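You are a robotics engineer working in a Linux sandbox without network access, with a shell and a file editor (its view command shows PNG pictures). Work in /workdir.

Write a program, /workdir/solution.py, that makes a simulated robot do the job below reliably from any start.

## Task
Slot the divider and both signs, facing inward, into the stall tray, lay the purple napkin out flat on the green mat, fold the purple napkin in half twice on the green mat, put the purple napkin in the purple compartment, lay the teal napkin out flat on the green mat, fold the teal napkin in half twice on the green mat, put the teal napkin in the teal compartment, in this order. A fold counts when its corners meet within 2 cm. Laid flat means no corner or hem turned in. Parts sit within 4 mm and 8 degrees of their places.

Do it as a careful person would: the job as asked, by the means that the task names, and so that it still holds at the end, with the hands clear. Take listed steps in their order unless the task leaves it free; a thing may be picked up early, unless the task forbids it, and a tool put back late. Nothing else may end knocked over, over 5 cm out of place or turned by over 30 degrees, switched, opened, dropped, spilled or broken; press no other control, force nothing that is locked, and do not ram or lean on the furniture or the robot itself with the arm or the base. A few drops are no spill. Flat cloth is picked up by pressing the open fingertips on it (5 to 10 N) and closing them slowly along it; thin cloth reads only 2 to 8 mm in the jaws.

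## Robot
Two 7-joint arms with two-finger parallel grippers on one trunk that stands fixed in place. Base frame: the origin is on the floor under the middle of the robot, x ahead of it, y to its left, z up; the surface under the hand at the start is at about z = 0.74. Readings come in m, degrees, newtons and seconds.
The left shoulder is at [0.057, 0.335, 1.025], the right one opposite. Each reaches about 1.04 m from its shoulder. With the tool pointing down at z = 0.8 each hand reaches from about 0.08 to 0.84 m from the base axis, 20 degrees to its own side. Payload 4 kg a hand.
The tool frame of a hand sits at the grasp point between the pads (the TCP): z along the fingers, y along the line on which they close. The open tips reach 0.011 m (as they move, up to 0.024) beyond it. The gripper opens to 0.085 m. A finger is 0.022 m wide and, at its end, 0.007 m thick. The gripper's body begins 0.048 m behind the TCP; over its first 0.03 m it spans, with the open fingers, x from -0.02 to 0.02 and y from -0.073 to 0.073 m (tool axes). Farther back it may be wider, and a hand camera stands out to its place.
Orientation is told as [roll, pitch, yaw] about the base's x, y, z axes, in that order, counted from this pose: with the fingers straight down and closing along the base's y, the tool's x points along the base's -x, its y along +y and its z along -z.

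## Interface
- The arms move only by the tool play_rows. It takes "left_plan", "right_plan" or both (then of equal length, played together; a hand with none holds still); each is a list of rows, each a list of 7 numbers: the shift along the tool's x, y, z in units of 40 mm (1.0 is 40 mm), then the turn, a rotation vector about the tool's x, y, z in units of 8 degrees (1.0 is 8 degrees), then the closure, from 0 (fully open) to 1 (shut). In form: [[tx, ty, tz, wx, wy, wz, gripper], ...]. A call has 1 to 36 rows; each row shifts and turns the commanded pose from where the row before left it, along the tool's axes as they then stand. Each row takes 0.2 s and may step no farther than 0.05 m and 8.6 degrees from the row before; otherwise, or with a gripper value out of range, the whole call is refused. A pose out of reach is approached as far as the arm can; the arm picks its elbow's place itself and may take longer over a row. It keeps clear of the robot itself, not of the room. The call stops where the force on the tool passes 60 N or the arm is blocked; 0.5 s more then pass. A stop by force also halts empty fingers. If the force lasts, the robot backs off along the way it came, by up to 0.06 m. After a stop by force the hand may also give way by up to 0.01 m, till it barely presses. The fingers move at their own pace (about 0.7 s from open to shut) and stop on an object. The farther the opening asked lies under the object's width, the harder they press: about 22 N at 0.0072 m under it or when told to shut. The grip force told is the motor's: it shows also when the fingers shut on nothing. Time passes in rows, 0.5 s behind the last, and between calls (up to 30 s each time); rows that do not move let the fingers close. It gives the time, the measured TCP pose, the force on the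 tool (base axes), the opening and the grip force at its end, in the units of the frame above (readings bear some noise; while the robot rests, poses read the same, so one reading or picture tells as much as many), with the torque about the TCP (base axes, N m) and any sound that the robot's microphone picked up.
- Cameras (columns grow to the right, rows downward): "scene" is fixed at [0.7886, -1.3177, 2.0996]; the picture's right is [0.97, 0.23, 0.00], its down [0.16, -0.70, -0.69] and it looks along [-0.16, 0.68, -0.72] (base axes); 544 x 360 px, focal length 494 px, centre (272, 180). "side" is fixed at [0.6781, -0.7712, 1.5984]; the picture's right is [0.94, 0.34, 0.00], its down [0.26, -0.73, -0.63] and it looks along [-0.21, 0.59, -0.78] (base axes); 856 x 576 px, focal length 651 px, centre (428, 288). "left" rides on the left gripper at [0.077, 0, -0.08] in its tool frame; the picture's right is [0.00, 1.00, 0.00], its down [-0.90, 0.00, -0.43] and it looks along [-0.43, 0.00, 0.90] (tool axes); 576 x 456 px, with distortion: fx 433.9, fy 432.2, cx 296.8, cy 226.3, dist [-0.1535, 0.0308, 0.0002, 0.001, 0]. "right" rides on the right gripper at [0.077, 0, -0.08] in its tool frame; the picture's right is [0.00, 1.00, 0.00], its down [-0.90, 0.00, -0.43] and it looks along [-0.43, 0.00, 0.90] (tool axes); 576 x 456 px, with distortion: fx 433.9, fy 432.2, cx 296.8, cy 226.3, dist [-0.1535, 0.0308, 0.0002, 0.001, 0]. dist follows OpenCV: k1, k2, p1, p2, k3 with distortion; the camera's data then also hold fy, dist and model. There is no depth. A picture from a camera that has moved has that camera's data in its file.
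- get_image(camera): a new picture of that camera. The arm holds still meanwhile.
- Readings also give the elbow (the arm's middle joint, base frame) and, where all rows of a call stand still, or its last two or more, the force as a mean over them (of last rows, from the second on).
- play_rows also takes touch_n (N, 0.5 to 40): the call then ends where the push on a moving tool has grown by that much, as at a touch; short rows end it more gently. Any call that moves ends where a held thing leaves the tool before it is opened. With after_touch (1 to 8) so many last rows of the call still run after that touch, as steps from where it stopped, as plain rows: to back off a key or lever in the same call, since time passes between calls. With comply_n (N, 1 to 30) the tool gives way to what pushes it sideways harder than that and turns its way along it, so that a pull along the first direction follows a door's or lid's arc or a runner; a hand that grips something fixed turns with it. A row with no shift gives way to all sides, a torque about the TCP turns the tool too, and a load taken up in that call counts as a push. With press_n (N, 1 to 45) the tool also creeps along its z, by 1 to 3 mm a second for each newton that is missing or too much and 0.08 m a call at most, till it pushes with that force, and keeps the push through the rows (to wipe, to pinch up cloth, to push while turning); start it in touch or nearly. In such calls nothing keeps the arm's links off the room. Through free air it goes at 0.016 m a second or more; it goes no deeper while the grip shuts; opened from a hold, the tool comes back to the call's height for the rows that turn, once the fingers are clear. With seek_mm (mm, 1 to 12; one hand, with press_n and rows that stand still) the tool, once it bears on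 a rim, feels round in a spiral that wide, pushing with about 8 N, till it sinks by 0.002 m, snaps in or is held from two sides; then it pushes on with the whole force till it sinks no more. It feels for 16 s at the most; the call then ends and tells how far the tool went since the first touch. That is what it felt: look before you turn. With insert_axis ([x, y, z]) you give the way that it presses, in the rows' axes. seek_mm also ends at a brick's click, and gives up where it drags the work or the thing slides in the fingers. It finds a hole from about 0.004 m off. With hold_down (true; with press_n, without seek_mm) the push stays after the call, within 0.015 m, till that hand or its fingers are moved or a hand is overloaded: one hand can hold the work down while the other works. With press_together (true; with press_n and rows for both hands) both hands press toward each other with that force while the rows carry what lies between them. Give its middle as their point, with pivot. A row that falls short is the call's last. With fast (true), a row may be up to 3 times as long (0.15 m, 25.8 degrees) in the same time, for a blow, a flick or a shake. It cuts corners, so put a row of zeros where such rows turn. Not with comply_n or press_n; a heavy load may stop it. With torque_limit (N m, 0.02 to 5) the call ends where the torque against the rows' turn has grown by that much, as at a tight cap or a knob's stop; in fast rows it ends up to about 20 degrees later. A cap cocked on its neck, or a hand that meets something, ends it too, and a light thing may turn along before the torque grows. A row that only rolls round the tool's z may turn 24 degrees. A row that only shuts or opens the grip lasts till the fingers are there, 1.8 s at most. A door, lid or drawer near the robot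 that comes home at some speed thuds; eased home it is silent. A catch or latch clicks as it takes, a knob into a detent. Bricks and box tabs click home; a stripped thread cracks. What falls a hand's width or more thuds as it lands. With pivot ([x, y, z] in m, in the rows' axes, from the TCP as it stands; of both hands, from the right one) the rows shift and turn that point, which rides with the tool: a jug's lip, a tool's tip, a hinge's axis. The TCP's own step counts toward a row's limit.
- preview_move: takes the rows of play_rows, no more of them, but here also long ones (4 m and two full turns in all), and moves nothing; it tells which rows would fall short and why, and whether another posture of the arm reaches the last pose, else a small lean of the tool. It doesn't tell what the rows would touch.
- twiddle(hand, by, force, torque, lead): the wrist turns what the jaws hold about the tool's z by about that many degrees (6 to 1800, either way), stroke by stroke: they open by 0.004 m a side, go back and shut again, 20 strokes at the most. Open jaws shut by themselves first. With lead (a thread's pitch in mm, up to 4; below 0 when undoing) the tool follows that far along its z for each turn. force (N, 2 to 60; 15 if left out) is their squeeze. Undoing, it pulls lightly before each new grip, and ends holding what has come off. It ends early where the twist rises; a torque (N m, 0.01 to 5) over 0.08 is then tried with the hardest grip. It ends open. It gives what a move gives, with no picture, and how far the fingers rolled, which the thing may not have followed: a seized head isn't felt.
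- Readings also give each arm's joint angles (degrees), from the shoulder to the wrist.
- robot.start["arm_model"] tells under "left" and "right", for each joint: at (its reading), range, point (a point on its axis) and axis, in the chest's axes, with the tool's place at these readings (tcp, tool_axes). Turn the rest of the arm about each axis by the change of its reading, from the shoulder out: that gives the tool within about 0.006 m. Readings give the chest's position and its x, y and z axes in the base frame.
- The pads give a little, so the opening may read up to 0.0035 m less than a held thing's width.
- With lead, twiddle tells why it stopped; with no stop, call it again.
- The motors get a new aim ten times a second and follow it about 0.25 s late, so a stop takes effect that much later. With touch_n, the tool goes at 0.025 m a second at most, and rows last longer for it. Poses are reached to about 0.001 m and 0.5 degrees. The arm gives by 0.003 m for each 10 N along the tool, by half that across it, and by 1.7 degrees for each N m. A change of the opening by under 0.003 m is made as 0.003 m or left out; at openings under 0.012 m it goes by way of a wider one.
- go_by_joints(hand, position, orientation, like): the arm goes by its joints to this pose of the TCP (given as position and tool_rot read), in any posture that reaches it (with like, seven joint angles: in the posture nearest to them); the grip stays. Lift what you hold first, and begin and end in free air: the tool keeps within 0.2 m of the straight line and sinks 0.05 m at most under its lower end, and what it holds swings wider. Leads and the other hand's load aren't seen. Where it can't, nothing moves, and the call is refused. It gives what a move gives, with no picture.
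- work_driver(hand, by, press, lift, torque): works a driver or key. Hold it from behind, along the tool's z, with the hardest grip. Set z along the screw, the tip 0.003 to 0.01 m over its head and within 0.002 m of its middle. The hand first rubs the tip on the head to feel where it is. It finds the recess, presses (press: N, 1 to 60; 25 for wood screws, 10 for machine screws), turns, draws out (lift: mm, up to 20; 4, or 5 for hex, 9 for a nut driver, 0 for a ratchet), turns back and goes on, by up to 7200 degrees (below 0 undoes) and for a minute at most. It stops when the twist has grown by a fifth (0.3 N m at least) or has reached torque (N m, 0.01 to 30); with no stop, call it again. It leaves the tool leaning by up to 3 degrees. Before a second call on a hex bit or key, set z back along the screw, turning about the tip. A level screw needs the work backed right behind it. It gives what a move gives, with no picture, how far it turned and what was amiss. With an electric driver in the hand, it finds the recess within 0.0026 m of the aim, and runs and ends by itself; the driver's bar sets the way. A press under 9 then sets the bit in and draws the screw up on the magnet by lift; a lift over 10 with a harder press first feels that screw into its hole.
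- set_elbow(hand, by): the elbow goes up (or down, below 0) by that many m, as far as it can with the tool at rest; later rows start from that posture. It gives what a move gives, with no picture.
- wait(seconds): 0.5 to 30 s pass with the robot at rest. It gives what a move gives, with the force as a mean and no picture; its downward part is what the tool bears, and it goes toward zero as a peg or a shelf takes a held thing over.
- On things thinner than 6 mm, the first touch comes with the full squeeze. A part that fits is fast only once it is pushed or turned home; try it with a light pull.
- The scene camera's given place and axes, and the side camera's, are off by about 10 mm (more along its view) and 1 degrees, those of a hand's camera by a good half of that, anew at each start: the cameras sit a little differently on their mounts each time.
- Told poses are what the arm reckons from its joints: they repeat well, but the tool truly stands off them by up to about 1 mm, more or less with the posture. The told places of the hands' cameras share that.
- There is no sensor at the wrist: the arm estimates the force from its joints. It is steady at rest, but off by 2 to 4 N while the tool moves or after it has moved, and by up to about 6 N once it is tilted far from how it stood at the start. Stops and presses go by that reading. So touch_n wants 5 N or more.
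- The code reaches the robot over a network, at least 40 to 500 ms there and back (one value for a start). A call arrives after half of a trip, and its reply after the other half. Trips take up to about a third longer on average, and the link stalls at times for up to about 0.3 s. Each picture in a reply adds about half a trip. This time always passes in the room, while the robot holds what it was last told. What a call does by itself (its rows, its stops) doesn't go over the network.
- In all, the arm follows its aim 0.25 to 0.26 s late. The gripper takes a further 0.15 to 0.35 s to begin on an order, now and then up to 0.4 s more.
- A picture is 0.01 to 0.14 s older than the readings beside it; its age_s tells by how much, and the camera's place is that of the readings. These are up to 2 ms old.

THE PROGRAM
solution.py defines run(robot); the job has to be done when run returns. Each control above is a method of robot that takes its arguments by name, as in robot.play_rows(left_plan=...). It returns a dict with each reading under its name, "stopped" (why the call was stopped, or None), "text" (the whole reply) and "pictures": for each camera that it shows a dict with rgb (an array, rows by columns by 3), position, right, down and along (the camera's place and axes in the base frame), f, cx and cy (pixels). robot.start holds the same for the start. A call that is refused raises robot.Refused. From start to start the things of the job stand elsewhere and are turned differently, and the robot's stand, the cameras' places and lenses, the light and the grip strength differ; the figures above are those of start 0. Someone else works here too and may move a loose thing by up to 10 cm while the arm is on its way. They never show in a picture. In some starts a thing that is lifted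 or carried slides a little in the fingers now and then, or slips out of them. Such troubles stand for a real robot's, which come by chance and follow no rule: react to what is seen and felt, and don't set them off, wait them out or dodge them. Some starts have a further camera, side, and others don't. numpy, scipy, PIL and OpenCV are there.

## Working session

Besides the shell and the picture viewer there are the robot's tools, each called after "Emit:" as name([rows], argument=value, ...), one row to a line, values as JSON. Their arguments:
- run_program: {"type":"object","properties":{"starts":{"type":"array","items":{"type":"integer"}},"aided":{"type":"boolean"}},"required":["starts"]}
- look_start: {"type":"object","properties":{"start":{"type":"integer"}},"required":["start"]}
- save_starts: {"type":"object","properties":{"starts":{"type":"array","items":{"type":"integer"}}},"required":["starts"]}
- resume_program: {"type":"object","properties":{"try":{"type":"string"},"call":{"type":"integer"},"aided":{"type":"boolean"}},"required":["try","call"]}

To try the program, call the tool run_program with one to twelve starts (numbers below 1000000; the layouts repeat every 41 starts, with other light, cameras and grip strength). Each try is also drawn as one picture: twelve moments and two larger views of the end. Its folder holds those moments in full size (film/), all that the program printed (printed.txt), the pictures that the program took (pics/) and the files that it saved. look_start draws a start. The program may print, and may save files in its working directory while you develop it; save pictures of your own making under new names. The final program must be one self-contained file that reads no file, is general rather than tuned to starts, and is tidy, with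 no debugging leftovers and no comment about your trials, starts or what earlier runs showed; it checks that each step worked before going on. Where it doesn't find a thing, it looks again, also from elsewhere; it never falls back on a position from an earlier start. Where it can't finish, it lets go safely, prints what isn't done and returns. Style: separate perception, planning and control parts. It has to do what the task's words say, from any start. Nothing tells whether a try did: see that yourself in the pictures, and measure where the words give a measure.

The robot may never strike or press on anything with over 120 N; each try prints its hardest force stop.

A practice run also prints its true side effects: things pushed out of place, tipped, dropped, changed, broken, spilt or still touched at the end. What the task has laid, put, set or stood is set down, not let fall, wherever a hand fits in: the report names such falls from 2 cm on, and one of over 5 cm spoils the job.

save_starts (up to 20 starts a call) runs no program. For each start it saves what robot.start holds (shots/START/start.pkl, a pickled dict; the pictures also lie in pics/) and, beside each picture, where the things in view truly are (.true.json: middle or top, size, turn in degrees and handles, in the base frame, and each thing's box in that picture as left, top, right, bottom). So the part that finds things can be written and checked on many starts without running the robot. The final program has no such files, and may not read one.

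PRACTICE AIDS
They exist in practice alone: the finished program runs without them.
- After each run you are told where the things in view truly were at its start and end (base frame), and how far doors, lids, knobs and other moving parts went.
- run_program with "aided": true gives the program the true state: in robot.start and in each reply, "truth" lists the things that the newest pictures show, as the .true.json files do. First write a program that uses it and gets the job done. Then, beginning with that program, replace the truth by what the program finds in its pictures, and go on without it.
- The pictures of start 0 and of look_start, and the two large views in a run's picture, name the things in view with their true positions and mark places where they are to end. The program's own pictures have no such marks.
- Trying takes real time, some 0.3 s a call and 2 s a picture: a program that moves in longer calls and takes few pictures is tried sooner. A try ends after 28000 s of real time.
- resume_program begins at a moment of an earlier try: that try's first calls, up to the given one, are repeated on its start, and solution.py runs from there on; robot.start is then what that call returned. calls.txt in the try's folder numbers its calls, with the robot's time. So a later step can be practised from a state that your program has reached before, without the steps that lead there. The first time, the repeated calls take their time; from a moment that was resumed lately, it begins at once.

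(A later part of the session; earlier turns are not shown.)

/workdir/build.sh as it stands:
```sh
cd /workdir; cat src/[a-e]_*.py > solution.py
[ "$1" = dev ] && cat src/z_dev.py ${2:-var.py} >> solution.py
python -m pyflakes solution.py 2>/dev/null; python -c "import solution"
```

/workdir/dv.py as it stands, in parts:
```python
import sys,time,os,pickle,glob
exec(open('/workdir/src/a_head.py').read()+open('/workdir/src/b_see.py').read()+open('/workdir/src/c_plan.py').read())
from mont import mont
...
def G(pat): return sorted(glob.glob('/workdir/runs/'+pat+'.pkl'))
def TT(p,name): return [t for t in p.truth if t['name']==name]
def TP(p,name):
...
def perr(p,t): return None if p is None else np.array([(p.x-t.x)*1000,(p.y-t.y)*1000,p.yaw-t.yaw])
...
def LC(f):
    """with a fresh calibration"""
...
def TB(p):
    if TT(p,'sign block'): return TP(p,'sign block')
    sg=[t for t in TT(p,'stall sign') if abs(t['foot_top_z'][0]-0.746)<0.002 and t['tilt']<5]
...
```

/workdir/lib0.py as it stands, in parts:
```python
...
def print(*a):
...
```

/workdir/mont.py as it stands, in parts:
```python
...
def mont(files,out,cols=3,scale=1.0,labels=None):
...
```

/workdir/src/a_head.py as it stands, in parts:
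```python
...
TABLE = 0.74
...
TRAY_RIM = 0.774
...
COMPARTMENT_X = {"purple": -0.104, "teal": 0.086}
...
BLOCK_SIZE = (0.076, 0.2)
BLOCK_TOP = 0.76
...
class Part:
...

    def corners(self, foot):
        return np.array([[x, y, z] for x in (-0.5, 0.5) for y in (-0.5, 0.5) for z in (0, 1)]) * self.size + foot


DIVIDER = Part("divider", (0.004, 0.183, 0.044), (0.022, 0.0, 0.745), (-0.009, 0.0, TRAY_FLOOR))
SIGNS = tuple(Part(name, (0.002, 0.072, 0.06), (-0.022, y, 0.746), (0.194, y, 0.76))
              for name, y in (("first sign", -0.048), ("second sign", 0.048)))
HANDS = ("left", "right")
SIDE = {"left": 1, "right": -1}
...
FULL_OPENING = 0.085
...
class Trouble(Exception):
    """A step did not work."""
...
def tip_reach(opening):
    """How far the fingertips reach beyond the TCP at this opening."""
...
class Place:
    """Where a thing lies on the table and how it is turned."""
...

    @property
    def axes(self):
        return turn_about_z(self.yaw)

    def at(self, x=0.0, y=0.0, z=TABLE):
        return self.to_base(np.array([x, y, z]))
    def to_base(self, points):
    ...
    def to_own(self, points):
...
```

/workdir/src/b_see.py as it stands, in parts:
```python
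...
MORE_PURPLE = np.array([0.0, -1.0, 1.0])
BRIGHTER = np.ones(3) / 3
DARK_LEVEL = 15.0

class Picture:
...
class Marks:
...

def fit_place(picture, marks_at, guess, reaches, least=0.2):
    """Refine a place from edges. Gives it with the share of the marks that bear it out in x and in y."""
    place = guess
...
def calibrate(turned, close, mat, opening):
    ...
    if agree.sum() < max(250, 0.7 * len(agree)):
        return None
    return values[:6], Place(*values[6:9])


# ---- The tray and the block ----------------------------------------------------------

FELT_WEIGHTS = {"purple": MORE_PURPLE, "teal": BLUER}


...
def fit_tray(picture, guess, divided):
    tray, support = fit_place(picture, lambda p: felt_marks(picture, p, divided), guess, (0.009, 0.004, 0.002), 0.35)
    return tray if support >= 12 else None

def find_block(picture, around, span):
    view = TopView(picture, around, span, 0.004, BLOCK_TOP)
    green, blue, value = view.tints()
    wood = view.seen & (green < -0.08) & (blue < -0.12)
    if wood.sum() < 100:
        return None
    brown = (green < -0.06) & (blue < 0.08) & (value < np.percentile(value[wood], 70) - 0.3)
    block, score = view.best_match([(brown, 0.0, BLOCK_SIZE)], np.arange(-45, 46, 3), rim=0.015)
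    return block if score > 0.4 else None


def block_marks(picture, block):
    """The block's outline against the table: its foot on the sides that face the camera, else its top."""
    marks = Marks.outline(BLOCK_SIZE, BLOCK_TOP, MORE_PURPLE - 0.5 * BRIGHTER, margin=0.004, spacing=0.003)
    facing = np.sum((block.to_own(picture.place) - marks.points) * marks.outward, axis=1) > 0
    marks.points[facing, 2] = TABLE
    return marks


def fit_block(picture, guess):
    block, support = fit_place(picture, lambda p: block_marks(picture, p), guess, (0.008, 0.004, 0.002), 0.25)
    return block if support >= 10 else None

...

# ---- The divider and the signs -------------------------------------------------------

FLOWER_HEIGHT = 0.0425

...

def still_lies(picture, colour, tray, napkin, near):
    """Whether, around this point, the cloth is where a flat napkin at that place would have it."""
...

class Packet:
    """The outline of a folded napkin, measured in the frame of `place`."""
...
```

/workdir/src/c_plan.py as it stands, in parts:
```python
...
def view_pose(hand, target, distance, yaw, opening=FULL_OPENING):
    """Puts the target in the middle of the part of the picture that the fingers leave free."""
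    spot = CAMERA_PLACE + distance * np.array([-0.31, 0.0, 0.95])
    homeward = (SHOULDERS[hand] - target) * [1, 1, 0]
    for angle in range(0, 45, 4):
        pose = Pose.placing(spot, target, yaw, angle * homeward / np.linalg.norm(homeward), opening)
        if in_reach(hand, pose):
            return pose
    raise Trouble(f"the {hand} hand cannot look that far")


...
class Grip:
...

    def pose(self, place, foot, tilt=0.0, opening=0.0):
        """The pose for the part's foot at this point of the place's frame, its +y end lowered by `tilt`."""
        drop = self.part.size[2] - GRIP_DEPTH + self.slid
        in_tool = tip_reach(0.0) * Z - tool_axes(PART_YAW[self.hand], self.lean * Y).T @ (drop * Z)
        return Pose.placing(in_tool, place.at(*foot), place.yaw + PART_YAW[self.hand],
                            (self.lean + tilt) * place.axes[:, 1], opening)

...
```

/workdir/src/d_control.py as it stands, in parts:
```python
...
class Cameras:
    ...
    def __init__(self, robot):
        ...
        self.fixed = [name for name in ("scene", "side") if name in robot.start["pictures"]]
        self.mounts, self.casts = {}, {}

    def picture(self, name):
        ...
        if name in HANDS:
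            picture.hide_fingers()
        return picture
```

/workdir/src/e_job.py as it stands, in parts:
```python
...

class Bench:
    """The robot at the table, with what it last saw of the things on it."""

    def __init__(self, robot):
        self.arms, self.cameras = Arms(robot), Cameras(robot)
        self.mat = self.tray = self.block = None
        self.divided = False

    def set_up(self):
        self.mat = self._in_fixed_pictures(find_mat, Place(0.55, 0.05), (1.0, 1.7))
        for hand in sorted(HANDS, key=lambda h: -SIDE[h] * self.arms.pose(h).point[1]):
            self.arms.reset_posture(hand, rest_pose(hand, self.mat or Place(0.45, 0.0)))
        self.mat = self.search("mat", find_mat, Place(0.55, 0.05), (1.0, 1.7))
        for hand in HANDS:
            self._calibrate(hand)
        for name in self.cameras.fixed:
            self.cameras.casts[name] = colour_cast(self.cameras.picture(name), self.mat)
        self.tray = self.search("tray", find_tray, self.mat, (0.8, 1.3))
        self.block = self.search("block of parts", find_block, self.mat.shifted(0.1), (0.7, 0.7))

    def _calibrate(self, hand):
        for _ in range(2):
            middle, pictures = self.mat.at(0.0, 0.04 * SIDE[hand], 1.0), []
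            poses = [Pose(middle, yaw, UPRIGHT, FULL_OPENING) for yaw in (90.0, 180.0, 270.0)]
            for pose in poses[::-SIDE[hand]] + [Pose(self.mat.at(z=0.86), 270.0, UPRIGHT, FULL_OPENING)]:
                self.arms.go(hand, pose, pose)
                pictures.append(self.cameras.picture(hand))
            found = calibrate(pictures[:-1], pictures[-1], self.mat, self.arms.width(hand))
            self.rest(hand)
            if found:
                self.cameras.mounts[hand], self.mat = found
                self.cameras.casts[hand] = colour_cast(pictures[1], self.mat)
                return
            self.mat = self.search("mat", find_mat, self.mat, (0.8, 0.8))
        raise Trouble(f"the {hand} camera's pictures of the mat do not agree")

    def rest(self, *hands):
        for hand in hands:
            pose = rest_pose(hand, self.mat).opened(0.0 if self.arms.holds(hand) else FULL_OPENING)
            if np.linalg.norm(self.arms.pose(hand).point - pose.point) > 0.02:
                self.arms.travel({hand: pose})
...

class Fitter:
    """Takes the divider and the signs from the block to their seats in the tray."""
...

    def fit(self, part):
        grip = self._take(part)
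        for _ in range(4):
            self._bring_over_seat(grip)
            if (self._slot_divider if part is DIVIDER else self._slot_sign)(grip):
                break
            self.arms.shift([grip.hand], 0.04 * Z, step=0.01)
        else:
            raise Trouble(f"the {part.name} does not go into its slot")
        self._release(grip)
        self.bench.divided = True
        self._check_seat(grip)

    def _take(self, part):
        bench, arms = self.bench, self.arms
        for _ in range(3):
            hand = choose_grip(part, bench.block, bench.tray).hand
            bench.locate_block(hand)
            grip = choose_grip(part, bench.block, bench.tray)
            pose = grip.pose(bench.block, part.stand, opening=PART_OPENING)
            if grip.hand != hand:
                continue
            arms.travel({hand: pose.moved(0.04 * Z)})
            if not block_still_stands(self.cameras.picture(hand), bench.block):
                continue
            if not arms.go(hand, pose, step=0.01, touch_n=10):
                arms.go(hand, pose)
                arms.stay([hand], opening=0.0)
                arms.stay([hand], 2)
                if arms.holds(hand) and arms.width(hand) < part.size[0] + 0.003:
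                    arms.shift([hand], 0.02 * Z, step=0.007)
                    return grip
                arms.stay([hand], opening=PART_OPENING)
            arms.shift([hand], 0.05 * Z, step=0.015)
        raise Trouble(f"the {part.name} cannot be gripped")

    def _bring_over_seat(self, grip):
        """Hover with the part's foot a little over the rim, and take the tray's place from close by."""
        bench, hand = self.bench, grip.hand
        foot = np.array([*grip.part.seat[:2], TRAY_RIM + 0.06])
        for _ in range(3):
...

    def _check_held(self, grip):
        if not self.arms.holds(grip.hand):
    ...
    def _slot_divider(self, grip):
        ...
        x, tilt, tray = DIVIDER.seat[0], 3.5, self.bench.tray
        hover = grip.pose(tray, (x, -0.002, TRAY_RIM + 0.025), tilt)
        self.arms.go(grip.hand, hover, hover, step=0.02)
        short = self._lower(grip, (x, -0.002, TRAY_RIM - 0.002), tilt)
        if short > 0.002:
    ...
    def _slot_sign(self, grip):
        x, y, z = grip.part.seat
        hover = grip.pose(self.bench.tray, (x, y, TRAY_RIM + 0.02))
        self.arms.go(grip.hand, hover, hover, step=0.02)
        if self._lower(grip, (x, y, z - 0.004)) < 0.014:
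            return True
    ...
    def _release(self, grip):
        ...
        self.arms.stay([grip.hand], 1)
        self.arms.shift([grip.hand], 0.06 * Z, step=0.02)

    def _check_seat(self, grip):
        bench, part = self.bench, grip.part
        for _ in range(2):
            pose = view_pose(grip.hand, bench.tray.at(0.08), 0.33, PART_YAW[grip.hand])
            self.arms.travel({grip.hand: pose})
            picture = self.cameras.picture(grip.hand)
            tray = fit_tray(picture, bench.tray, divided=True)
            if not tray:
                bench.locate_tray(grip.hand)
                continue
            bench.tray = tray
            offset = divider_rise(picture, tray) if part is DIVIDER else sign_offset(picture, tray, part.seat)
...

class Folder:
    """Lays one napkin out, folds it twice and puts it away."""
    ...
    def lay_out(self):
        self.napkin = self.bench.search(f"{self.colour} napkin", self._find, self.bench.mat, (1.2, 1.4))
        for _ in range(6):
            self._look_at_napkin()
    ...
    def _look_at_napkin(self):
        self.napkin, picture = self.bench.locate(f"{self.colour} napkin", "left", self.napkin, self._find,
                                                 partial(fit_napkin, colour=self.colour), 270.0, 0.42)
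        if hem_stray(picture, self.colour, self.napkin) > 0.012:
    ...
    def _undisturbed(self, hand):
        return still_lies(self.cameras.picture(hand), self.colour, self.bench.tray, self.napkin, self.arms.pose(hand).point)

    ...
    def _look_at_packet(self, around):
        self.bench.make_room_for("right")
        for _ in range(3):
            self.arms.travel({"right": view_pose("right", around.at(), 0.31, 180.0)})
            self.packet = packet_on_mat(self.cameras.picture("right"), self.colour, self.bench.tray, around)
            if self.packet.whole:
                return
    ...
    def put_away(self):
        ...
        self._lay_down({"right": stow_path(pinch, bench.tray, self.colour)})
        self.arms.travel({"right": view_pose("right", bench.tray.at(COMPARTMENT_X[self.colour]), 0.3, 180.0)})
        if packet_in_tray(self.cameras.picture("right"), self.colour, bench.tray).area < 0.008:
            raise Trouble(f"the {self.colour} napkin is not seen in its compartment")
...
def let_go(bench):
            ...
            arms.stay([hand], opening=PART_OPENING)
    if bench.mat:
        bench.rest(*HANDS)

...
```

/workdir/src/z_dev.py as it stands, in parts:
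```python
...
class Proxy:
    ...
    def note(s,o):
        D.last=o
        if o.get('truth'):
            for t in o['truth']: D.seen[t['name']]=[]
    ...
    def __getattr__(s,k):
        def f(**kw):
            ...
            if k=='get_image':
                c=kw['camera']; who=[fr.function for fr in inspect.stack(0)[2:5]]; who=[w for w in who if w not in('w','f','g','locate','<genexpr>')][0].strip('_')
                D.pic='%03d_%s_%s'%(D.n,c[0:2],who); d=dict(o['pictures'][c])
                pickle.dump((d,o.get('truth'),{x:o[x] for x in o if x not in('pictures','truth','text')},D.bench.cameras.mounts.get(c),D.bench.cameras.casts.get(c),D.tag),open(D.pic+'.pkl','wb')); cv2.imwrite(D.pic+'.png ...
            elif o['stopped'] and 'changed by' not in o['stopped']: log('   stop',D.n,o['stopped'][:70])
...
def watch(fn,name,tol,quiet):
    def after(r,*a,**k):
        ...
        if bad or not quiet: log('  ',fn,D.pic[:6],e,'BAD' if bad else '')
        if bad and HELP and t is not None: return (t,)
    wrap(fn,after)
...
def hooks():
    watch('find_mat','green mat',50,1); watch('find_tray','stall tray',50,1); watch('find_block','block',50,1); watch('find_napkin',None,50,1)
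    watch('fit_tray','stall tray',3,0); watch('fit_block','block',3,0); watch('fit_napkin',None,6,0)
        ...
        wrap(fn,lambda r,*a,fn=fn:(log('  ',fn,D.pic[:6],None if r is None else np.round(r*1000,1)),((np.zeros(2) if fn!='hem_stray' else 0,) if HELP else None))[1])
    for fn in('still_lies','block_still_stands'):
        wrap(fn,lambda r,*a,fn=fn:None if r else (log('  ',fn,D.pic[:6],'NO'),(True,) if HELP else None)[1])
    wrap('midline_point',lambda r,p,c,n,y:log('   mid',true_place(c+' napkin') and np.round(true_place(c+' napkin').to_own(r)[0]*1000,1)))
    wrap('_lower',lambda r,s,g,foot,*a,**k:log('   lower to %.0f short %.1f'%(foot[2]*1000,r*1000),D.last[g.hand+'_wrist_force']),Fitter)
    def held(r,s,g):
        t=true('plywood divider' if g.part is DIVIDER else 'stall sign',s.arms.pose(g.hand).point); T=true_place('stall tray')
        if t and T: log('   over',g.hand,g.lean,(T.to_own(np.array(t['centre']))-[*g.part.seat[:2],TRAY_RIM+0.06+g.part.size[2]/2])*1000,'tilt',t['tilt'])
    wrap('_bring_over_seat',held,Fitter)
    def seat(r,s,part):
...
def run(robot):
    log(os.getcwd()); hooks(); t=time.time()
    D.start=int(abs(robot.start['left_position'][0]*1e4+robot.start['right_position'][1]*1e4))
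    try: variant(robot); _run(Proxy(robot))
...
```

View /workdir/v/a.png

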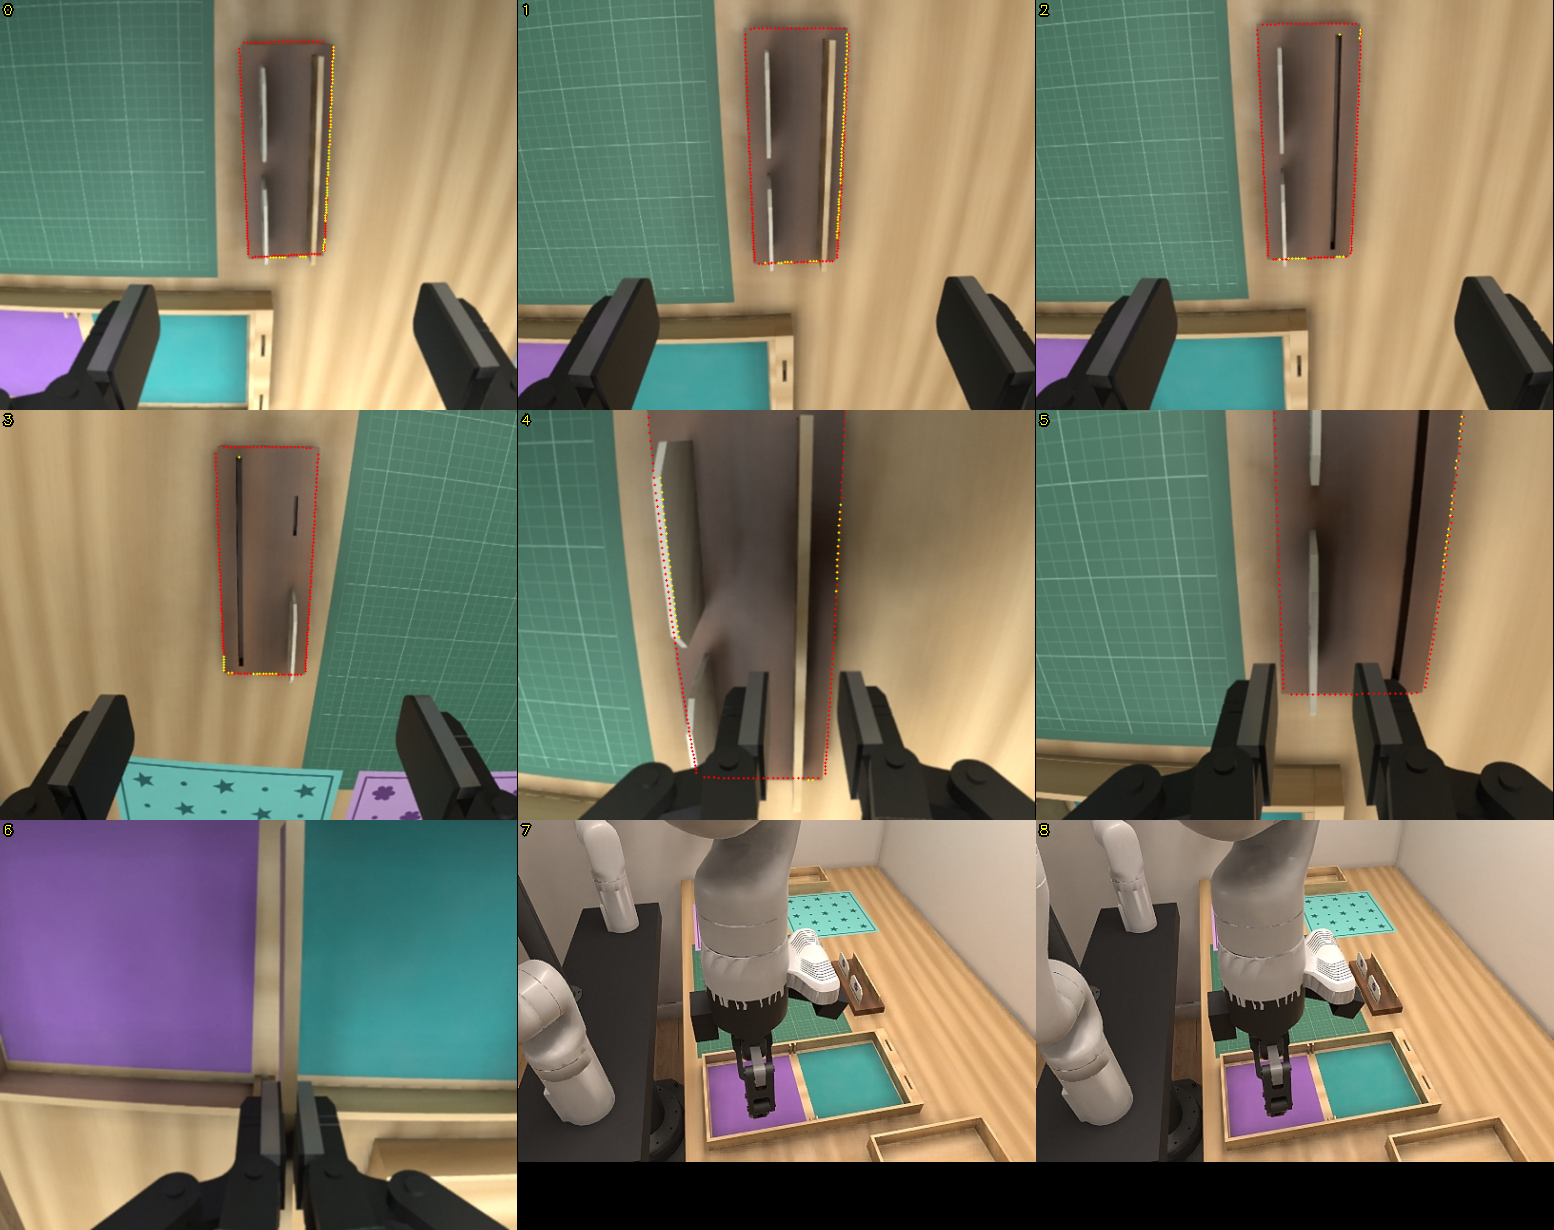

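```bash
cd /workdir
python - <<'E'
from dv import *
import t_obj
np.set_printoptions(precision=2)
cal=pickle.load(open('v/cal022.pkl','rb'))
ps=[LC(f) for f in G('023*/*locate_block')]
for s in (1,2,4,5,8,10,13,22,30):
    r=f'022_start{s}'; mo,m=cal[s,'r']; cast=colour_cast(t_obj.P(r,'kr1',mo)[0],Place(*m))
    p,T=t_obj.P(r,'j2a',mo,cast); p.truth=T; ps.append(p)
C=[]
for p in ps:
    b=TB(p); m=block_marks(p,b); row=[]
    for o in(X,-X,Y,-Y):
        k=m.outward@o>.5
        a,s1=p.read(p.project(b.to_base(m.points[k]-0.003*o))[None]); c,s2=p.read(p.project(b.to_base(m.points[k]+0.003*o))[None]); d=(a-c)[s1&s2]
        if len(d): row+=[np.median(d@w) for w in(GREENER,MORE_PURPLE,BRIGHTER)]
        else: row+=[np.nan]*3
    v=TopView(p,b,(0.06,0.18),0.002,BLOCK_TOP); t=TopView(p,b.shifted(0.09),(0.04,0.18),0.002)
    print(np.array(row),np.array([np.median(x[v.seen]) for x in v.tints()]),np.array([np.median(x[t.seen]) for x in t.tints()]))
E
```

```text
[-0.02  0.11 -0.27 -0.03  0.09 -0.14   nan   nan   nan -0.04  0.07 -0.27] [-0.15 -0.12  4.45] [-0.17 -0.28  4.98]
[-0.02  0.12 -0.38 -0.03  0.09 -0.16 -0.03  0.08 -0.06 -0.04  0.06 -0.28] [-0.16 -0.13  4.59] [-0.17 -0.28  5.17]
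[-0.04  0.11 -0.23 -0.03  0.09 -0.15 -0.03  0.07  0.03 -0.06  0.06 -0.31] [-0.2  -0.15  4.63] [-0.17 -0.28  5.18]
[-0.04  0.1  -0.25 -0.05  0.07 -0.11 -0.04  0.07 -0.   -0.07  0.06 -0.32] [-0.2  -0.15  4.65] [-0.17 -0.28  5.15]
[-0.03  0.11 -0.36 -0.04  0.07 -0.14 -0.05  0.06 -0.04 -0.04  0.1  -0.32] [-0.16 -0.13  4.6 ] [-0.17 -0.27  5.19]
[-0.04  0.1  -0.24 -0.04  0.08 -0.15 -0.05  0.06  0.01 -0.05  0.09 -0.31] [-0.19 -0.14  4.64] [-0.17 -0.27  5.18]
[-0.04  0.1  -0.24 -0.04  0.07 -0.1  -0.05  0.06  0.   -0.05  0.09 -0.33] [-0.2  -0.14  4.7 ] [-0.17 -0.27  5.2 ]
[-0.04  0.1  -0.39 -0.06  0.06 -0.16 -0.08  0.06 -0.39 -0.04  0.07 -0.11] [-0.16 -0.16  4.53] [-0.15 -0.29  5.13]
[-0.05  0.09 -0.32 -0.05  0.03 -0.21 -0.05  0.08 -0.21 -0.07  0.07 -0.33] [-0.2  -0.15  4.71] [-0.17 -0.28  5.19]
[-0.06  0.09 -0.19 -0.07  0.06 -0.13 -0.08  0.06 -0.37 -0.05  0.06 -0.11] [-0.19 -0.17  4.58] [-0.15 -0.29  5.02]
[-0.04  0.1  -0.24 -0.05  0.08 -0.09 -0.03  0.09 -0.05 -0.02  0.02 -0.04] [-0.19 -0.13  4.6 ] [-0.18 -0.27  5.1 ]
[-0.05  0.09 -0.34 -0.06  0.06 -0.05 -0.04  0.1  -0.13 -0.01  0.04 -0.04] [-0.21 -0.16  4.89] [-0.08 -0.26  5.43]
[-0.06  0.1  -0.32 -0.05  0.05 -0.04 -0.03  0.07 -0.17 -0.06  0.07 -0.35] [-0.2  -0.16  4.56] [-0.16 -0.28  5.12]
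[-0.06  0.09 -0.35 -0.05  0.06 -0.07 -0.04  0.07 -0.13 -0.08  0.09 -0.35] [-0.22 -0.16  4.6 ] [-0.17 -0.27  5.18]
[-0.04  0.11 -0.3  -0.04  0.06 -0.08   nan   nan   nan -0.06  0.09 -0.3 ] [-0.21 -0.15  4.67] [-0.18 -0.28  5.23]
[-0.05  0.1  -0.31 -0.04  0.08 -0.06 -0.03  0.11 -0.13 -0.05  0.05 -0.19] [-0.2  -0.14  4.68] [-0.18 -0.28  5.21]
[-0.04  0.11 -0.28 -0.04  0.07 -0.07   nan   nan   nan -0.06  0.09 -0.3 ] [-0.2  -0.15  4.69] [-0.17 -0.29  5.22]
[-0.04  0.08 -0.27 -0.04  0.04 -0.03 -0.03  0.07 -0.19 -0.05  0.06 -0.19] [-0.21 -0.16  4.62] [-0.17 -0.28  5.13]
[-0.05  0.09 -0.31 -0.04  0.07 -0.06 -0.04  0.06 -0.06 -0.06  0.07 -0.35] [-0.21 -0.15  4.84] [-0.14 -0.27  5.39]
```

```bash
cd /workdir; cat > t_blk.py <<'E'
from dv import *
import dv,t_obj
np.set_printoptions(precision=2)
cal=pickle.load(open('v/cal022.pkl','rb'))
ps=[LC(f) for f in G('023*/*locate_block')]
print(TT(ps[5],'sign block'))
ims=[]
for p in ps[1:10:2]:
    b=TB(p); v=TopView(p,b,(0.12,0.26),0.0005,BLOCK_TOP); l=cv2.GaussianBlur(v.log,(0,0),1.5)
    a=np.clip(np.exp(v.log)[...,::-1]-15,0,255); m=np.clip((l@np.array([1,-2,1.])+0.15)*700,0,255)[...,None].repeat(3,2)
    im=np.hstack([a,m]).astype(np.uint8); ims.append(im)
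    for x in(60,460,581,981): im[::6,x]=(0,0,255)
    for y in(44,196): im[y,::6]=(0,0,255)
mont(ims,'v/a.png',1,1)
E
python t_blk.py
```

```text
[{'name': 'sign block', 'centre': [0.69, -0.095, 0.75], 'size': [0.2, 0.076, 0.02], 'yaw': -90.0, 'tilt': 0, 'foot_top_z': [0.74, 0.76]}]
```

View /workdir/v/a.png

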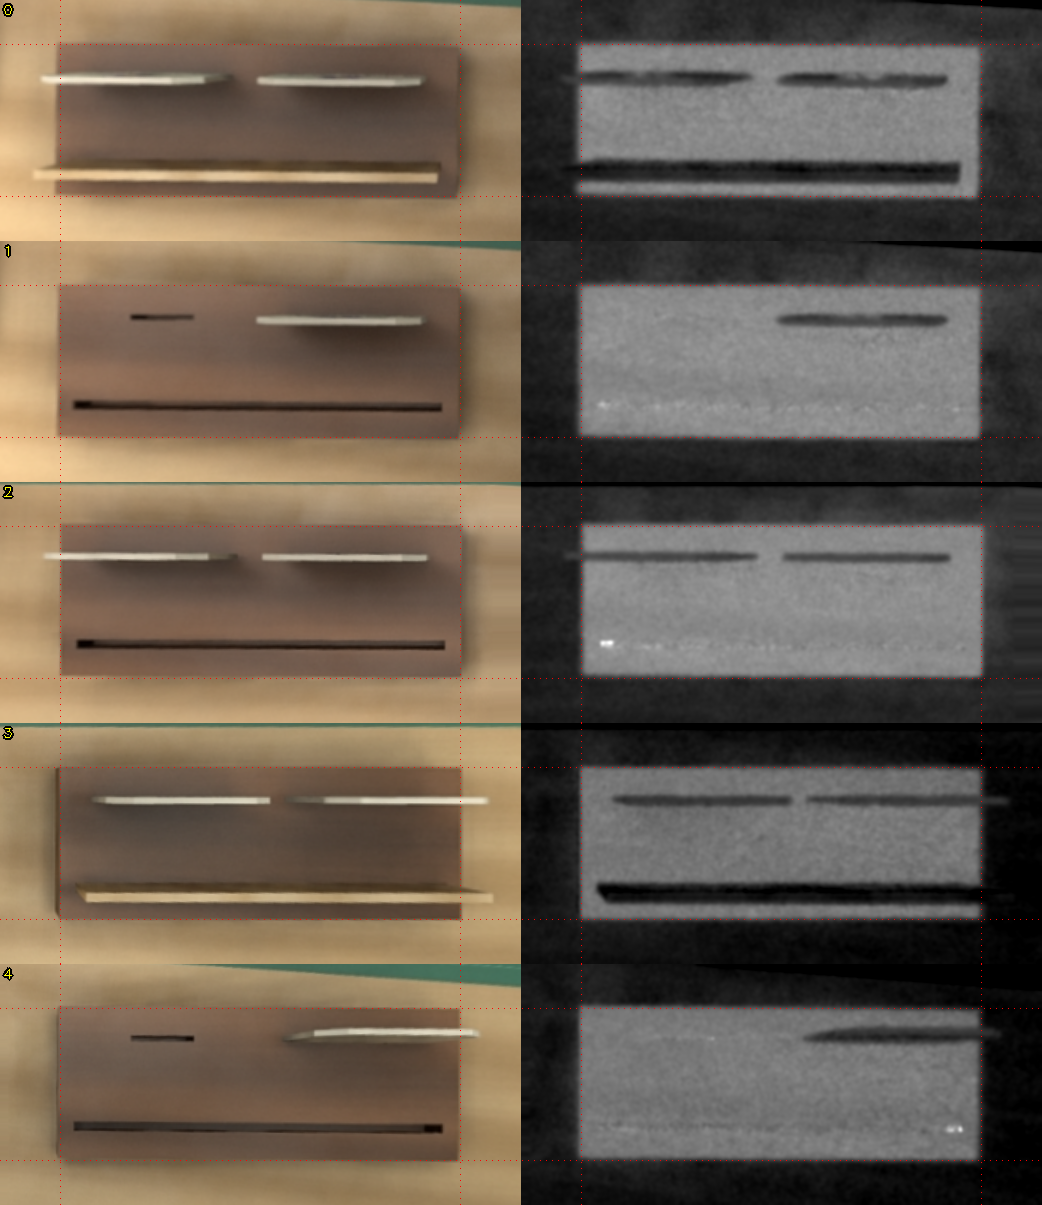

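```bash
cd /workdir; python - <<'E'
p='src/b_see.py'; s=open(p).read()
s=s.replace("BRIGHTER = np.ones(3) / 3\n","LESS_GREEN = np.array([1.0, -2.0, 1.0])\nBRIGHTER = np.ones(3) / 3\n")
a=s.index("def find_block"); b=s.index("# ---- The divider and the signs")
s=s[:a]+'''def find_block(picture, around, span):
    view = TopView(picture, around, span, 0.003, BLOCK_TOP)
    green, blue, _ = view.tints()
    brown = (green < -0.08) & (blue < -0.02) & (blue - green > -0.03)
    block, score = view.best_match([(brown, 0.0, BLOCK_SIZE)], np.arange(-45, 46, 3), rim=0.015)
    return block if score > 0.5 else None


def block_marks(picture, block):
    """The block's outline against the table: its foot on the sides that face the camera, else its top."""
    marks = Marks.outline(BLOCK_SIZE, BLOCK_TOP, LESS_GREEN * 2.5, margin=0.004, spacing=0.003)
    facing = np.sum((block.to_own(picture.place) - marks.points) * marks.outward, axis=1) > 0
    marks.points[facing, 2] = TABLE
    return marks


def fit_block(picture, guess):
    block, support = fit_place(picture, partial(block_marks, picture), guess, (0.007, 0.004, 0.002))
    return block if support >= 15 else None


'''+s[b:]
a=s.index("def still_lies"); b=s.index("class Packet")
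s=s[:a]+s[b:]
s=s.replace('''def fit_place(picture, marks_at, guess, reaches, least=0.2):
    """Refine a place from edges. Gives it with the share of the marks that bear it out in x and in y."""''','''def still_there(picture, marks, place):
    """Whether a thing's edges show where they were seen before."""
    _, in_view = picture.read(picture.project(place.to_base(marks.points))[None])
    return len(sight(picture, marks, place.to_base, 0.004).scale) >= 0.4 * in_view.sum()


def fit_place(picture, marks_at, guess, reaches, least=0.2):
    """Refine a place from edges. Gives it with the number of marks that bear it out both in x and in y."""''')
s=s.replace("lambda p: felt_marks(picture, p, divided)","partial(felt_marks, picture, divided=divided)")
open(p,'w').write(s)

p='src/a_head.py'; s=open(p).read()
s=s.replace('''
    def corners(self, foot):
        return np.array([[x, y, z] for x in (-0.5, 0.5) for y in (-0.5, 0.5) for z in (0, 1)]) * self.size + foot
''','''
    @property
    def corners(self):
        return np.array([[x, y, z] for x in (-0.5, 0.5) for y in (-0.5, 0.5) for z in (0, 1)]) * self.size
''')
open(p,'w').write(s)

p='src/c_plan.py'; s=open(p).read()
s=s.replace('''    def pose(self, place, foot, tilt=0.0, opening=0.0):
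        """The pose for the part's foot at this point of the place's frame, its +y end lowered by `tilt`."""
        drop = self.part.size[2] - GRIP_DEPTH + self.slid
        in_tool = tip_reach(0.0) * Z - tool_axes(PART_YAW[self.hand], self.lean * Y).T @ (drop * Z)
        return Pose.placing(in_tool, place.at(*foot), place.yaw + PART_YAW[self.hand],
''','''    def in_tool(self, points):
        """Where points of the part, counted from its foot, lie in the tool frame."""
        tips = (self.part.size[2] - GRIP_DEPTH + self.slid) * Z
        return tip_reach(0.0) * Z + (points - tips) @ tool_axes(PART_YAW[self.hand], self.lean * Y)

    def pose(self, place, foot, tilt=0.0, opening=0.0):
        """The pose for the part's foot at this point of the place's frame, its +y end lowered by `tilt`."""
        return Pose.placing(self.in_tool(np.zeros(3)), place.at(*foot), place.yaw + PART_YAW[self.hand],
''')
s=s.replace('''    """Puts the target in the middle of the part of the picture that the fingers leave free."""''','''    """Puts the target in the middle of what the fingers leave free of the picture; None if out of reach."""''')
s=s.replace('''    raise Trouble(f"the {hand} hand cannot look that far")
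''','''    return None


def search_spots(near):
    """Places to look down on, which together cover the table's working area; the nearest first."""
    spots = [Place(x, y) for x in (0.42, 0.68) for y in np.arange(-0.5, 0.6, 0.25)]
    return sorted(spots, key=near.distance)
''')
s=s.replace("range(0, 45, 4):\n        pose = Pose.placing(spot","range(0, 33, 4):\n        pose = Pose.placing(spot")
open(p,'w').write(s)

p='src/d_control.py'; s=open(p).read()
s=s.replace('''        self.mounts, self.casts = {}, {}
''','''        self.mounts, self.casts, self.loads = {}, {}, {}
''').replace('''            picture.hide_fingers()
''','''            picture.hide_fingers()
        if name in self.loads:
            picture.hide(picture.from_tool(self.loads[name]))
''')
open(p,'w').write(s)

p='src/e_job.py'; s=open(p).read()
a=s.index("class Bench"); b=s.index("class Fitter")
s=s[:a]+'''class Bench:
    """The robot at the table, with what it last saw of the things on it."""

    def __init__(self, robot):
        self.arms, self.cameras = Arms(robot), Cameras(robot)
        self.mat, self.tray, self.block = WORK_AREA, None, None
        self.divided = False

    def set_up(self):
        self.mat = find_mat(self.cameras.picture("scene"), WORK_AREA, WORK_SPAN) or WORK_AREA
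        for hand in sorted(HANDS, key=lambda h: -SIDE[h] * self.arms.pose(h).point[1]):
            self.arms.reset_posture(hand, rest_pose(hand, self.mat))
        for hand in HANDS:
            self._calibrate(hand)

    def _calibrate(self, hand):
        for _ in range(2):
            self.mat, _ = self.locate("mat", hand, self.mat, find_mat, lambda _, rough: rough, 270.0, 0.48)
            middle, pictures = self.mat.at(0.0, 0.04 * SIDE[hand], 1.0), []
            poses = [Pose(middle, yaw, UPRIGHT, FULL_OPENING) for yaw in (270.0, 180.0, 90.0)]
            for pose in poses + [Pose(self.mat.at(0.0, -0.06, 0.86), 90.0, UPRIGHT, FULL_OPENING)]:
                self.arms.go(hand, pose, pose)
                pictures.append(self.cameras.picture(hand))
            found = calibrate(pictures[:-1], pictures[-1], self.mat, self.arms.width(hand))
            if found:
                self.cameras.mounts[hand], self.mat = found
                self.cameras.casts[hand] = colour_cast(pictures[1], self.mat)
                return
        raise Trouble(f"the {hand} camera's pictures of the mat do not agree")

    def rest(self, *hands):
        for hand in hands:
            pose = rest_pose(hand, self.mat).opened(0.0 if self.arms.holds(hand) else FULL_OPENING)
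            if np.linalg.norm(self.arms.pose(hand).point - pose.point) > 0.05:
                self.arms.travel({hand: pose})

    def look(self, hand, target, yaw, distance):
        """A picture from above the target, with the other hand out of the way; None if out of reach."""
        pose = view_pose(hand, target, distance, yaw, 0.0 if self.arms.holds(hand) else FULL_OPENING)
        if pose is None:
            return None
        self.rest(*(other for other in HANDS if other != hand))
        self.arms.travel({hand: pose})
        return self.cameras.picture(hand)

    def locate(self, name, hand, guess, find, fit, yaw, distance, aside=0.0):
        """A thing's exact place and a picture of it. Follows it if it has been moved, and searches if it is lost."""
        for lead in self._leads(guess, find):
            for attempt in range(3):
                picture = self.look(hand, lead.at(aside), lead.yaw + yaw, distance + 0.02 * attempt)
                rough = picture and find(picture, lead, (0.7, 0.7))
                if not rough:
                    break
                place = rough.distance(lead) < 0.03 and fit(picture, rough)
                if place:
                    return place, picture
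                lead = rough
        raise Trouble(f"the {name} is not to be found")

    def _leads(self, guess, find):
        """Rough places: the last known one, then what the fixed cameras show, then what the hands see from high up."""
        if guess:
            yield guess
        for name in self.cameras.fixed:
            yield from filter(None, [find(self.cameras.picture(name), WORK_AREA, WORK_SPAN)])
        for spot in search_spots(guess or self.mat):
            hand = "left" if spot.y > 0.1 else "right"
            picture = self.look(hand, spot.at(), 270.0, 0.5)
            yield from filter(None, [picture and find(picture, spot, (0.9, 0.9))])

    def locate_tray(self, hand):
        self.tray, picture = self.locate("tray", hand, self.tray, find_tray, partial(fit_tray, divided=self.divided),
                                         PART_YAW[hand], 0.34, aside=0.08)
        return picture

    def locate_block(self, hand):
        self.block, _ = self.locate("block of parts", hand, self.block, find_block, fit_block, PART_YAW[hand], 0.33)


'''+s[b:]
a=s.index("    def fit(self, part)"); b=s.index("    def _check_held")
s=s[:a]+'''    def fit(self, part):
        bench = self.bench
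        if bench.block is None:
            bench.locate_tray("right")
            bench.locate_block("right")
        grip = self._take(part)
        for _ in range(4):
            if (self._slot_divider if part is DIVIDER else self._slot_sign)(grip):
                break
            self.arms.shift([grip.hand], 0.04 * Z, step=0.01)
            self._check_held(grip)
            bench.locate_tray(grip.hand)
        else:
            raise Trouble(f"the {part.name} does not go into its slot")
        self._release(grip)
        bench.divided = True
        self._check_seat(grip)

    def _take(self, part):
        bench, arms = self.bench, self.arms
        for _ in range(4):
            hand = choose_grip(part, bench.block, bench.tray).hand
            bench.locate_tray(hand)
            bench.locate_block(hand)
            grip = choose_grip(part, bench.block, bench.tray)
            if grip.hand != hand:
                continue
            pose = grip.pose(bench.block, part.stand, opening=PART_OPENING)
            arms.travel({hand: pose.moved(0.05 * Z)})
            picture = self.cameras.picture(hand)
            if not still_there(picture, block_marks(picture, bench.block), bench.block):
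                continue
            arms.go(hand, pose.moved(0.028 * Z))
            if not arms.go(hand, pose, step=0.005, touch_n=10):
                arms.go(hand, pose)
                arms.stay([hand], opening=0.0)
                arms.stay([hand], 2)
                if arms.holds(hand) and arms.width(hand) < part.size[0] + 0.003:
                    arms.shift([hand], 0.02 * Z, step=0.007)
                    self.cameras.loads[hand] = grip.in_tool(part.corners)
                    return grip
                arms.stay([hand], opening=PART_OPENING)
            arms.shift([hand], 0.05 * Z, step=0.015)
        raise Trouble(f"the {part.name} cannot be gripped")

    def _hover(self, grip, foot, tilt=0.0):
        """Bring the part's foot to this point over the tray; tells whether the tray is still there."""
        tray = self.bench.tray
        pose = grip.pose(tray, foot, tilt)
        self.arms.travel({grip.hand: pose}, height=grip.pose(tray, (0.0, 0.0, CARRY_HEIGHT)).point[2])
        self.arms.go(grip.hand, pose)
        self._check_held(grip)
        picture = self.cameras.picture(grip.hand)
        return still_there(picture, felt_marks(picture, tray, self.bench.divided), tray)

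'''+s[b:]
s=s.replace('''        hover = grip.pose(tray, (x, -0.002, TRAY_RIM + 0.025), tilt)
        self.arms.go(grip.hand, hover, hover, step=0.02)
''','''        if not self._hover(grip, (x, -0.002, TRAY_RIM + 0.025), tilt):
            return False
''').replace('''        hover = grip.pose(self.bench.tray, (x, y, TRAY_RIM + 0.02))
        self.arms.go(grip.hand, hover, hover, step=0.02)
''','''        if not self._hover(grip, (x, y, TRAY_RIM + 0.02)):
            return False
''')
a=s.index("    def _check_seat"); b=s.index("class Folder")
s=s[:a]+'''    def _check_seat(self, grip):
        bench, part = self.bench, grip.part
        for _ in range(2):
            picture = bench.locate_tray(grip.hand)
            offset = divider_rise(picture, bench.tray) if part is DIVIDER else sign_offset(picture, bench.tray, part.seat)
            if offset is not None and np.abs(offset).max() < 0.006:
                return
        raise Trouble(f"the {part.name} is not seen in its seat")


'''+s[b:]
s=s.replace("        self.arms.shift([grip.hand], 0.06 * Z, step=0.02)\n","        self.arms.shift([grip.hand], 0.06 * Z, step=0.02)\n        del self.cameras.loads[grip.hand]\n")
s=s.replace('''        self.napkin = self.bench.search(f"{self.colour} napkin", self._find, self.bench.mat, (1.2, 1.4))
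''','')
s=s.replace('''colour=self.colour), 270.0, 0.42)''','''colour=self.colour), 270.0, 0.42)''')
s=s.replace("        return still_lies(self.cameras.picture(hand), self.colour, self.bench.tray, self.napkin, self.arms.pose(hand).point)","        return still_there(self.cameras.picture(hand), hem_marks(self.colour), self.napkin)")
s=s.replace('''        self.bench.make_room_for("right")
        for _ in range(3):
            self.arms.travel({"right": view_pose("right", around.at(), 0.31, 180.0)})
            self.packet = packet_on_mat(self.cameras.picture("right"), self.colour, self.bench.tray, around)
''','''        for _ in range(3):
            picture = self.bench.look("right", around.at(), 180.0, 0.31)
            self.packet = packet_on_mat(picture, self.colour, self.bench.tray, around)
''')
s=s.replace('''        self.arms.travel({"right": view_pose("right", bench.tray.at(COMPARTMENT_X[self.colour]), 0.3, 180.0)})
        if packet_in_tray(self.cameras.picture("right"), self.colour, bench.tray).area < 0.008:''','''        picture = bench.look("right", bench.tray.at(COMPARTMENT_X[self.colour]), 180.0, 0.3)
        if packet_in_tray(picture, self.colour, bench.tray).area < 0.008:''')
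s=s.replace("    if bench.mat:\n        bench.rest(*HANDS)","    bench.rest(*HANDS)")
s=s.replace('''class Bench:''','''WORK_AREA = Place(0.5, 0.05)
WORK_SPAN = (1.0, 1.7)
CARRY_HEIGHT = 0.83


class Bench:''')
open(p,'w').write(s)

p='src/z_dev.py'; s=open(p).read()
s=s.replace("        D.last=o\n","        if 'clock' in o: D.last=o\n")
s=s.replace("{x:o[x] for x in o if x not in('pictures','truth','text')}","{x:D.last[x] for x in D.last if x not in('pictures','truth','text','arm_model')}")
s=s.replace("inspect.stack(0)[2:5]]","inspect.stack(0)[2:7]]").replace("'locate','<genexpr>'","'locate','look','<genexpr>'")
s=s.replace("for fn in('still_lies','block_still_stands'):","for fn in('still_there',):")
s=s.replace("(log('  ',fn,D.pic[:6],'NO'),(True,) if HELP else None)[1]","log('  ',fn,D.pic[:6],'NO')")
s=s.replace("def held(r,s,g):","def held(r,s,g,foot,*a):").replace("[*g.part.seat[:2],TRAY_RIM+0.06+g.part.size[2]/2]","foot-Z*g.part.size[2]/2").replace("'_bring_over_seat'","'_hover'")
s=s.replace("        if bad and HELP and t is not None: return (t,)","        if bad and HELP and t is not None and not quiet: return (t,)")
s=s.replace("watch('find_mat','green mat',50,1)","watch('find_mat','green mat',60,1)")
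s=s.replace("    log(os.getcwd()); hooks(); t=time.time()\n    D.start=int(abs(robot.start['left_position'][0]*1e4+robot.start['right_position'][1]*1e4))","    hooks(); t=time.time(); D.start=int(os.getcwd().split('start')[-1].split('_')[0])")
open(p,'w').write(s)
E
./build.sh dev; cat > t_blk.py <<'E'
from dv import *
import dv,t_obj
cal=pickle.load(open('v/cal022.pkl','rb'))
for p in [LC(f) for f in G('023*/*locate_block')]:
    b=TB(p); f=find_block(p,b,(.7,.7)); print(perr(f,b),perr(fit_block(p,f),b))
for p in [LC(f) for f in G('023*/*take')]:
    b=TB(p); print([still_there(p,block_marks(p,q),q) for q in(b,b.shifted(.01),b.shifted(-.03,.02),b.shifted(0,.04))])
for p in [LC(f) for f in G('023*/*undist*')]:
    c=p.tag.split()[0]; b=TP(p,c+' napkin'); print(p.f[-30:],[still_there(p,hem_marks(c),q) for q in(b,b.shifted(.01,.01),b.shifted(-.03,.02),b.shifted(0,.04))])
for p in [LC(f) for f in G('023*/*check_seat')]:
    b=TP(p,'stall tray'); t=fit_tray(p,b,True); print(perr(t,b),[None if r is None else r*1000 for r in(divider_rise(p,t),sign_offset(p,t,SIGNS[0].seat),sign_offset(p,t,SIGNS[1].seat))])
for p in [LC(f) for f in G('023*/*at_napkin')]:
    c=p.tag.split()[0]; b=TP(p,c+' napkin'); t=fit_napkin(p,b,c); print(perr(t,b),t and hem_stray(p,c,t))
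E=[]
for s in range(43):
    T=t_obj.truth0(s); st=pickle.load(open(f'shots/{s}/start.pkl','rb')); p=Picture(st['pictures']['scene'])
    d=T['plywood divider'][0]; b=Place(*d['centre'][:2],d['yaw']+90).shifted(-0.022); e=perr(find_block(p,Place(.5,.05),(1,1.7)),b)
    if e is None or abs(e[:2]).max()>40: print(s,e,p.told_place)
E
python t_blk.py
```

```text
[ 0.2 -3.   0. ] [-0.5 -0.7 -0.4]
[0. 0. 0.] [ 0.1 -1.7 -0.5]
[0. 0. 0.] [ 0.  -0.9 -0.4]
[0. 0. 0.] [ 0.2 -1.2 -0.4]
[-3.  0.  0.] [-1.3  0.7 -0. ]
[-3.  0.  0.] [-1.   0.6 -0.2]
[-3.  0.  0.] [-1.1  0.4 -0.2]
[ 0. -3.  0.] [-0.2  1.6  0. ]
[0. 0. 0.] [ 2.5 -0.7 -0.3]
[ 0.2 -3.   0. ] [-0.5 -0.7 -0.5]
[np.True_, np.False_, np.False_, np.True_]
[np.True_, np.False_, np.False_, np.True_]
[np.True_, np.False_, np.False_, np.True_]
[np.True_, np.False_, np.False_, np.True_]
[np.True_, np.False_, np.False_, np.True_]
[np.True_, np.False_, np.False_, np.True_]
[np.True_, np.False_, np.False_, np.False_]
[np.True_, np.False_, np.False_, np.True_]
[np.True_, np.False_, np.False_, np.True_]
_start0/094_le_undisturbed.pkl [np.True_, np.False_, np.False_, np.False_]
_start0/106_le_undisturbed.pkl [np.True_, np.False_, np.False_, np.False_]
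_start0/107_ri_undisturbed.pkl [np.True_, np.False_, np.False_, np.False_]
start16/090_le_undisturbed.pkl [np.True_, np.False_, np.False_, np.False_]
start16/102_le_undisturbed.pkl [np.True_, np.False_, np.False_, np.False_]
start16/103_ri_undisturbed.pkl [np.True_, np.False_, np.False_, np.False_]
start16/150_le_undisturbed.pkl [np.True_, np.False_, np.False_, np.True_]
start16/158_le_undisturbed.pkl [np.True_, np.False_, np.False_, np.False_]
start16/170_le_undisturbed.pkl [np.True_, np.False_, np.False_, np.True_]
start16/171_ri_undisturbed.pkl [np.True_, np.False_, np.False_, np.False_]
start18/093_le_undisturbed.pkl [np.True_, np.False_, np.False_, np.False_]
start18/101_le_undisturbed.pkl [np.False_, np.False_, np.False_, np.False_]
start18/113_le_undisturbed.pkl [np.False_, np.False_, np.False_, np.False_]
start18/114_ri_undisturbed.pkl [np.False_, np.False_, np.False_, np.False_]
[-1.1 -1.1  0. ] [array([2.6, 2.3]), None, None]
[-0.2 -1.2 -0.1] [array([2.5, 2.1]), array([0.3, 2.8]), None]
[-0.2 -1.5 -0.1] [array([3. , 2.7]), array([0., 3.]), array([0.1, 2.6])]
[-1.8  0.4 -0.1] [array([0. , 0.4]), None, None]
[-1.7  0.5 -0.1] [array([0.1, 0.5]), array([1.4, 3. ]), None]
[-1.8  0.4 -0.2] [array([0.1, 0.6]), array([1.5, 3.1]), array([0.8, 2.6])]
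[-0.2 -1.  -0.1] [array([-0.3,  0. ]), None, None]
[-0.3 -1.   0.1] [array([ 0.3, -0.1]), array([1.2, 3. ]), None]
[-0.9 -0.5  0. ] [array([-0.2,  0.6]), array([-0.1,  2.4]), array([-1.3,  3.1])]
[1.5 0.4 0.2] 0.0011339409481497065
[1.3 2.1 0.3] 0.0013345977456528954
[-0.2 -2.7 -1.4] 0.008018836855646841
[1.1 1.4 0.2] 0.0013406264741077927
[1.4 1.4 0.1] 0.0016042238323304531
[0.5 1.  0.2] 0.001145958795546569
[0.6 0.6 0.1] 0.0011506056311917261
[0.6 0.3 0.1] 0.0015964179534471573
[ 0.5 -0.2  0.2] 0.0016516822292078552
[ -2.9 -12.5   4.5] 0.016646984701654863
[ -1.2 -12.    4.4] 0.016903446455005963
0 [ -0.  -42.8   0. ] [ 0.8 -1.3  2.1]
2 None [ 0.4 -0.7  1.6]
4 None [ 0.7 -0.8  1.8]
16 [-502.   52.    0.] [ 0.3 -0.8  1.4]
35 None [ 0.2 -1.4  1.8]
39 None [ 0.2 -1.4  1.9]
40 None [ 0.4 -1.2  2.2]
```

```bash
cd /workdir; sed -i 's/^FLOWER_HEIGHT = 0.0425/FLOWER_HEIGHT = 0.045/' src/b_see.py; python mont.py v/a.png 4 0.65 runs/023_start18/{093,099,101,107}*.png runs/023_start0/{094,100,118,129}*.png runs/023_start16/{096,119,130,146}*.png; sed -n 90,100p runs/023_start18/calls.txt
```

```text
90 159.8 s play_rows
91 159.9 s get_image
92 162.9 s play_rows
93 163.0 s get_image
94 164.5 s play_rows
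95 166.1 s play_rows
96 173.7 s play_rows
97 174.7 s play_rows
98 177.3 s play_rows
99 177.4 s get_image
100 180.4 s play_rows
```

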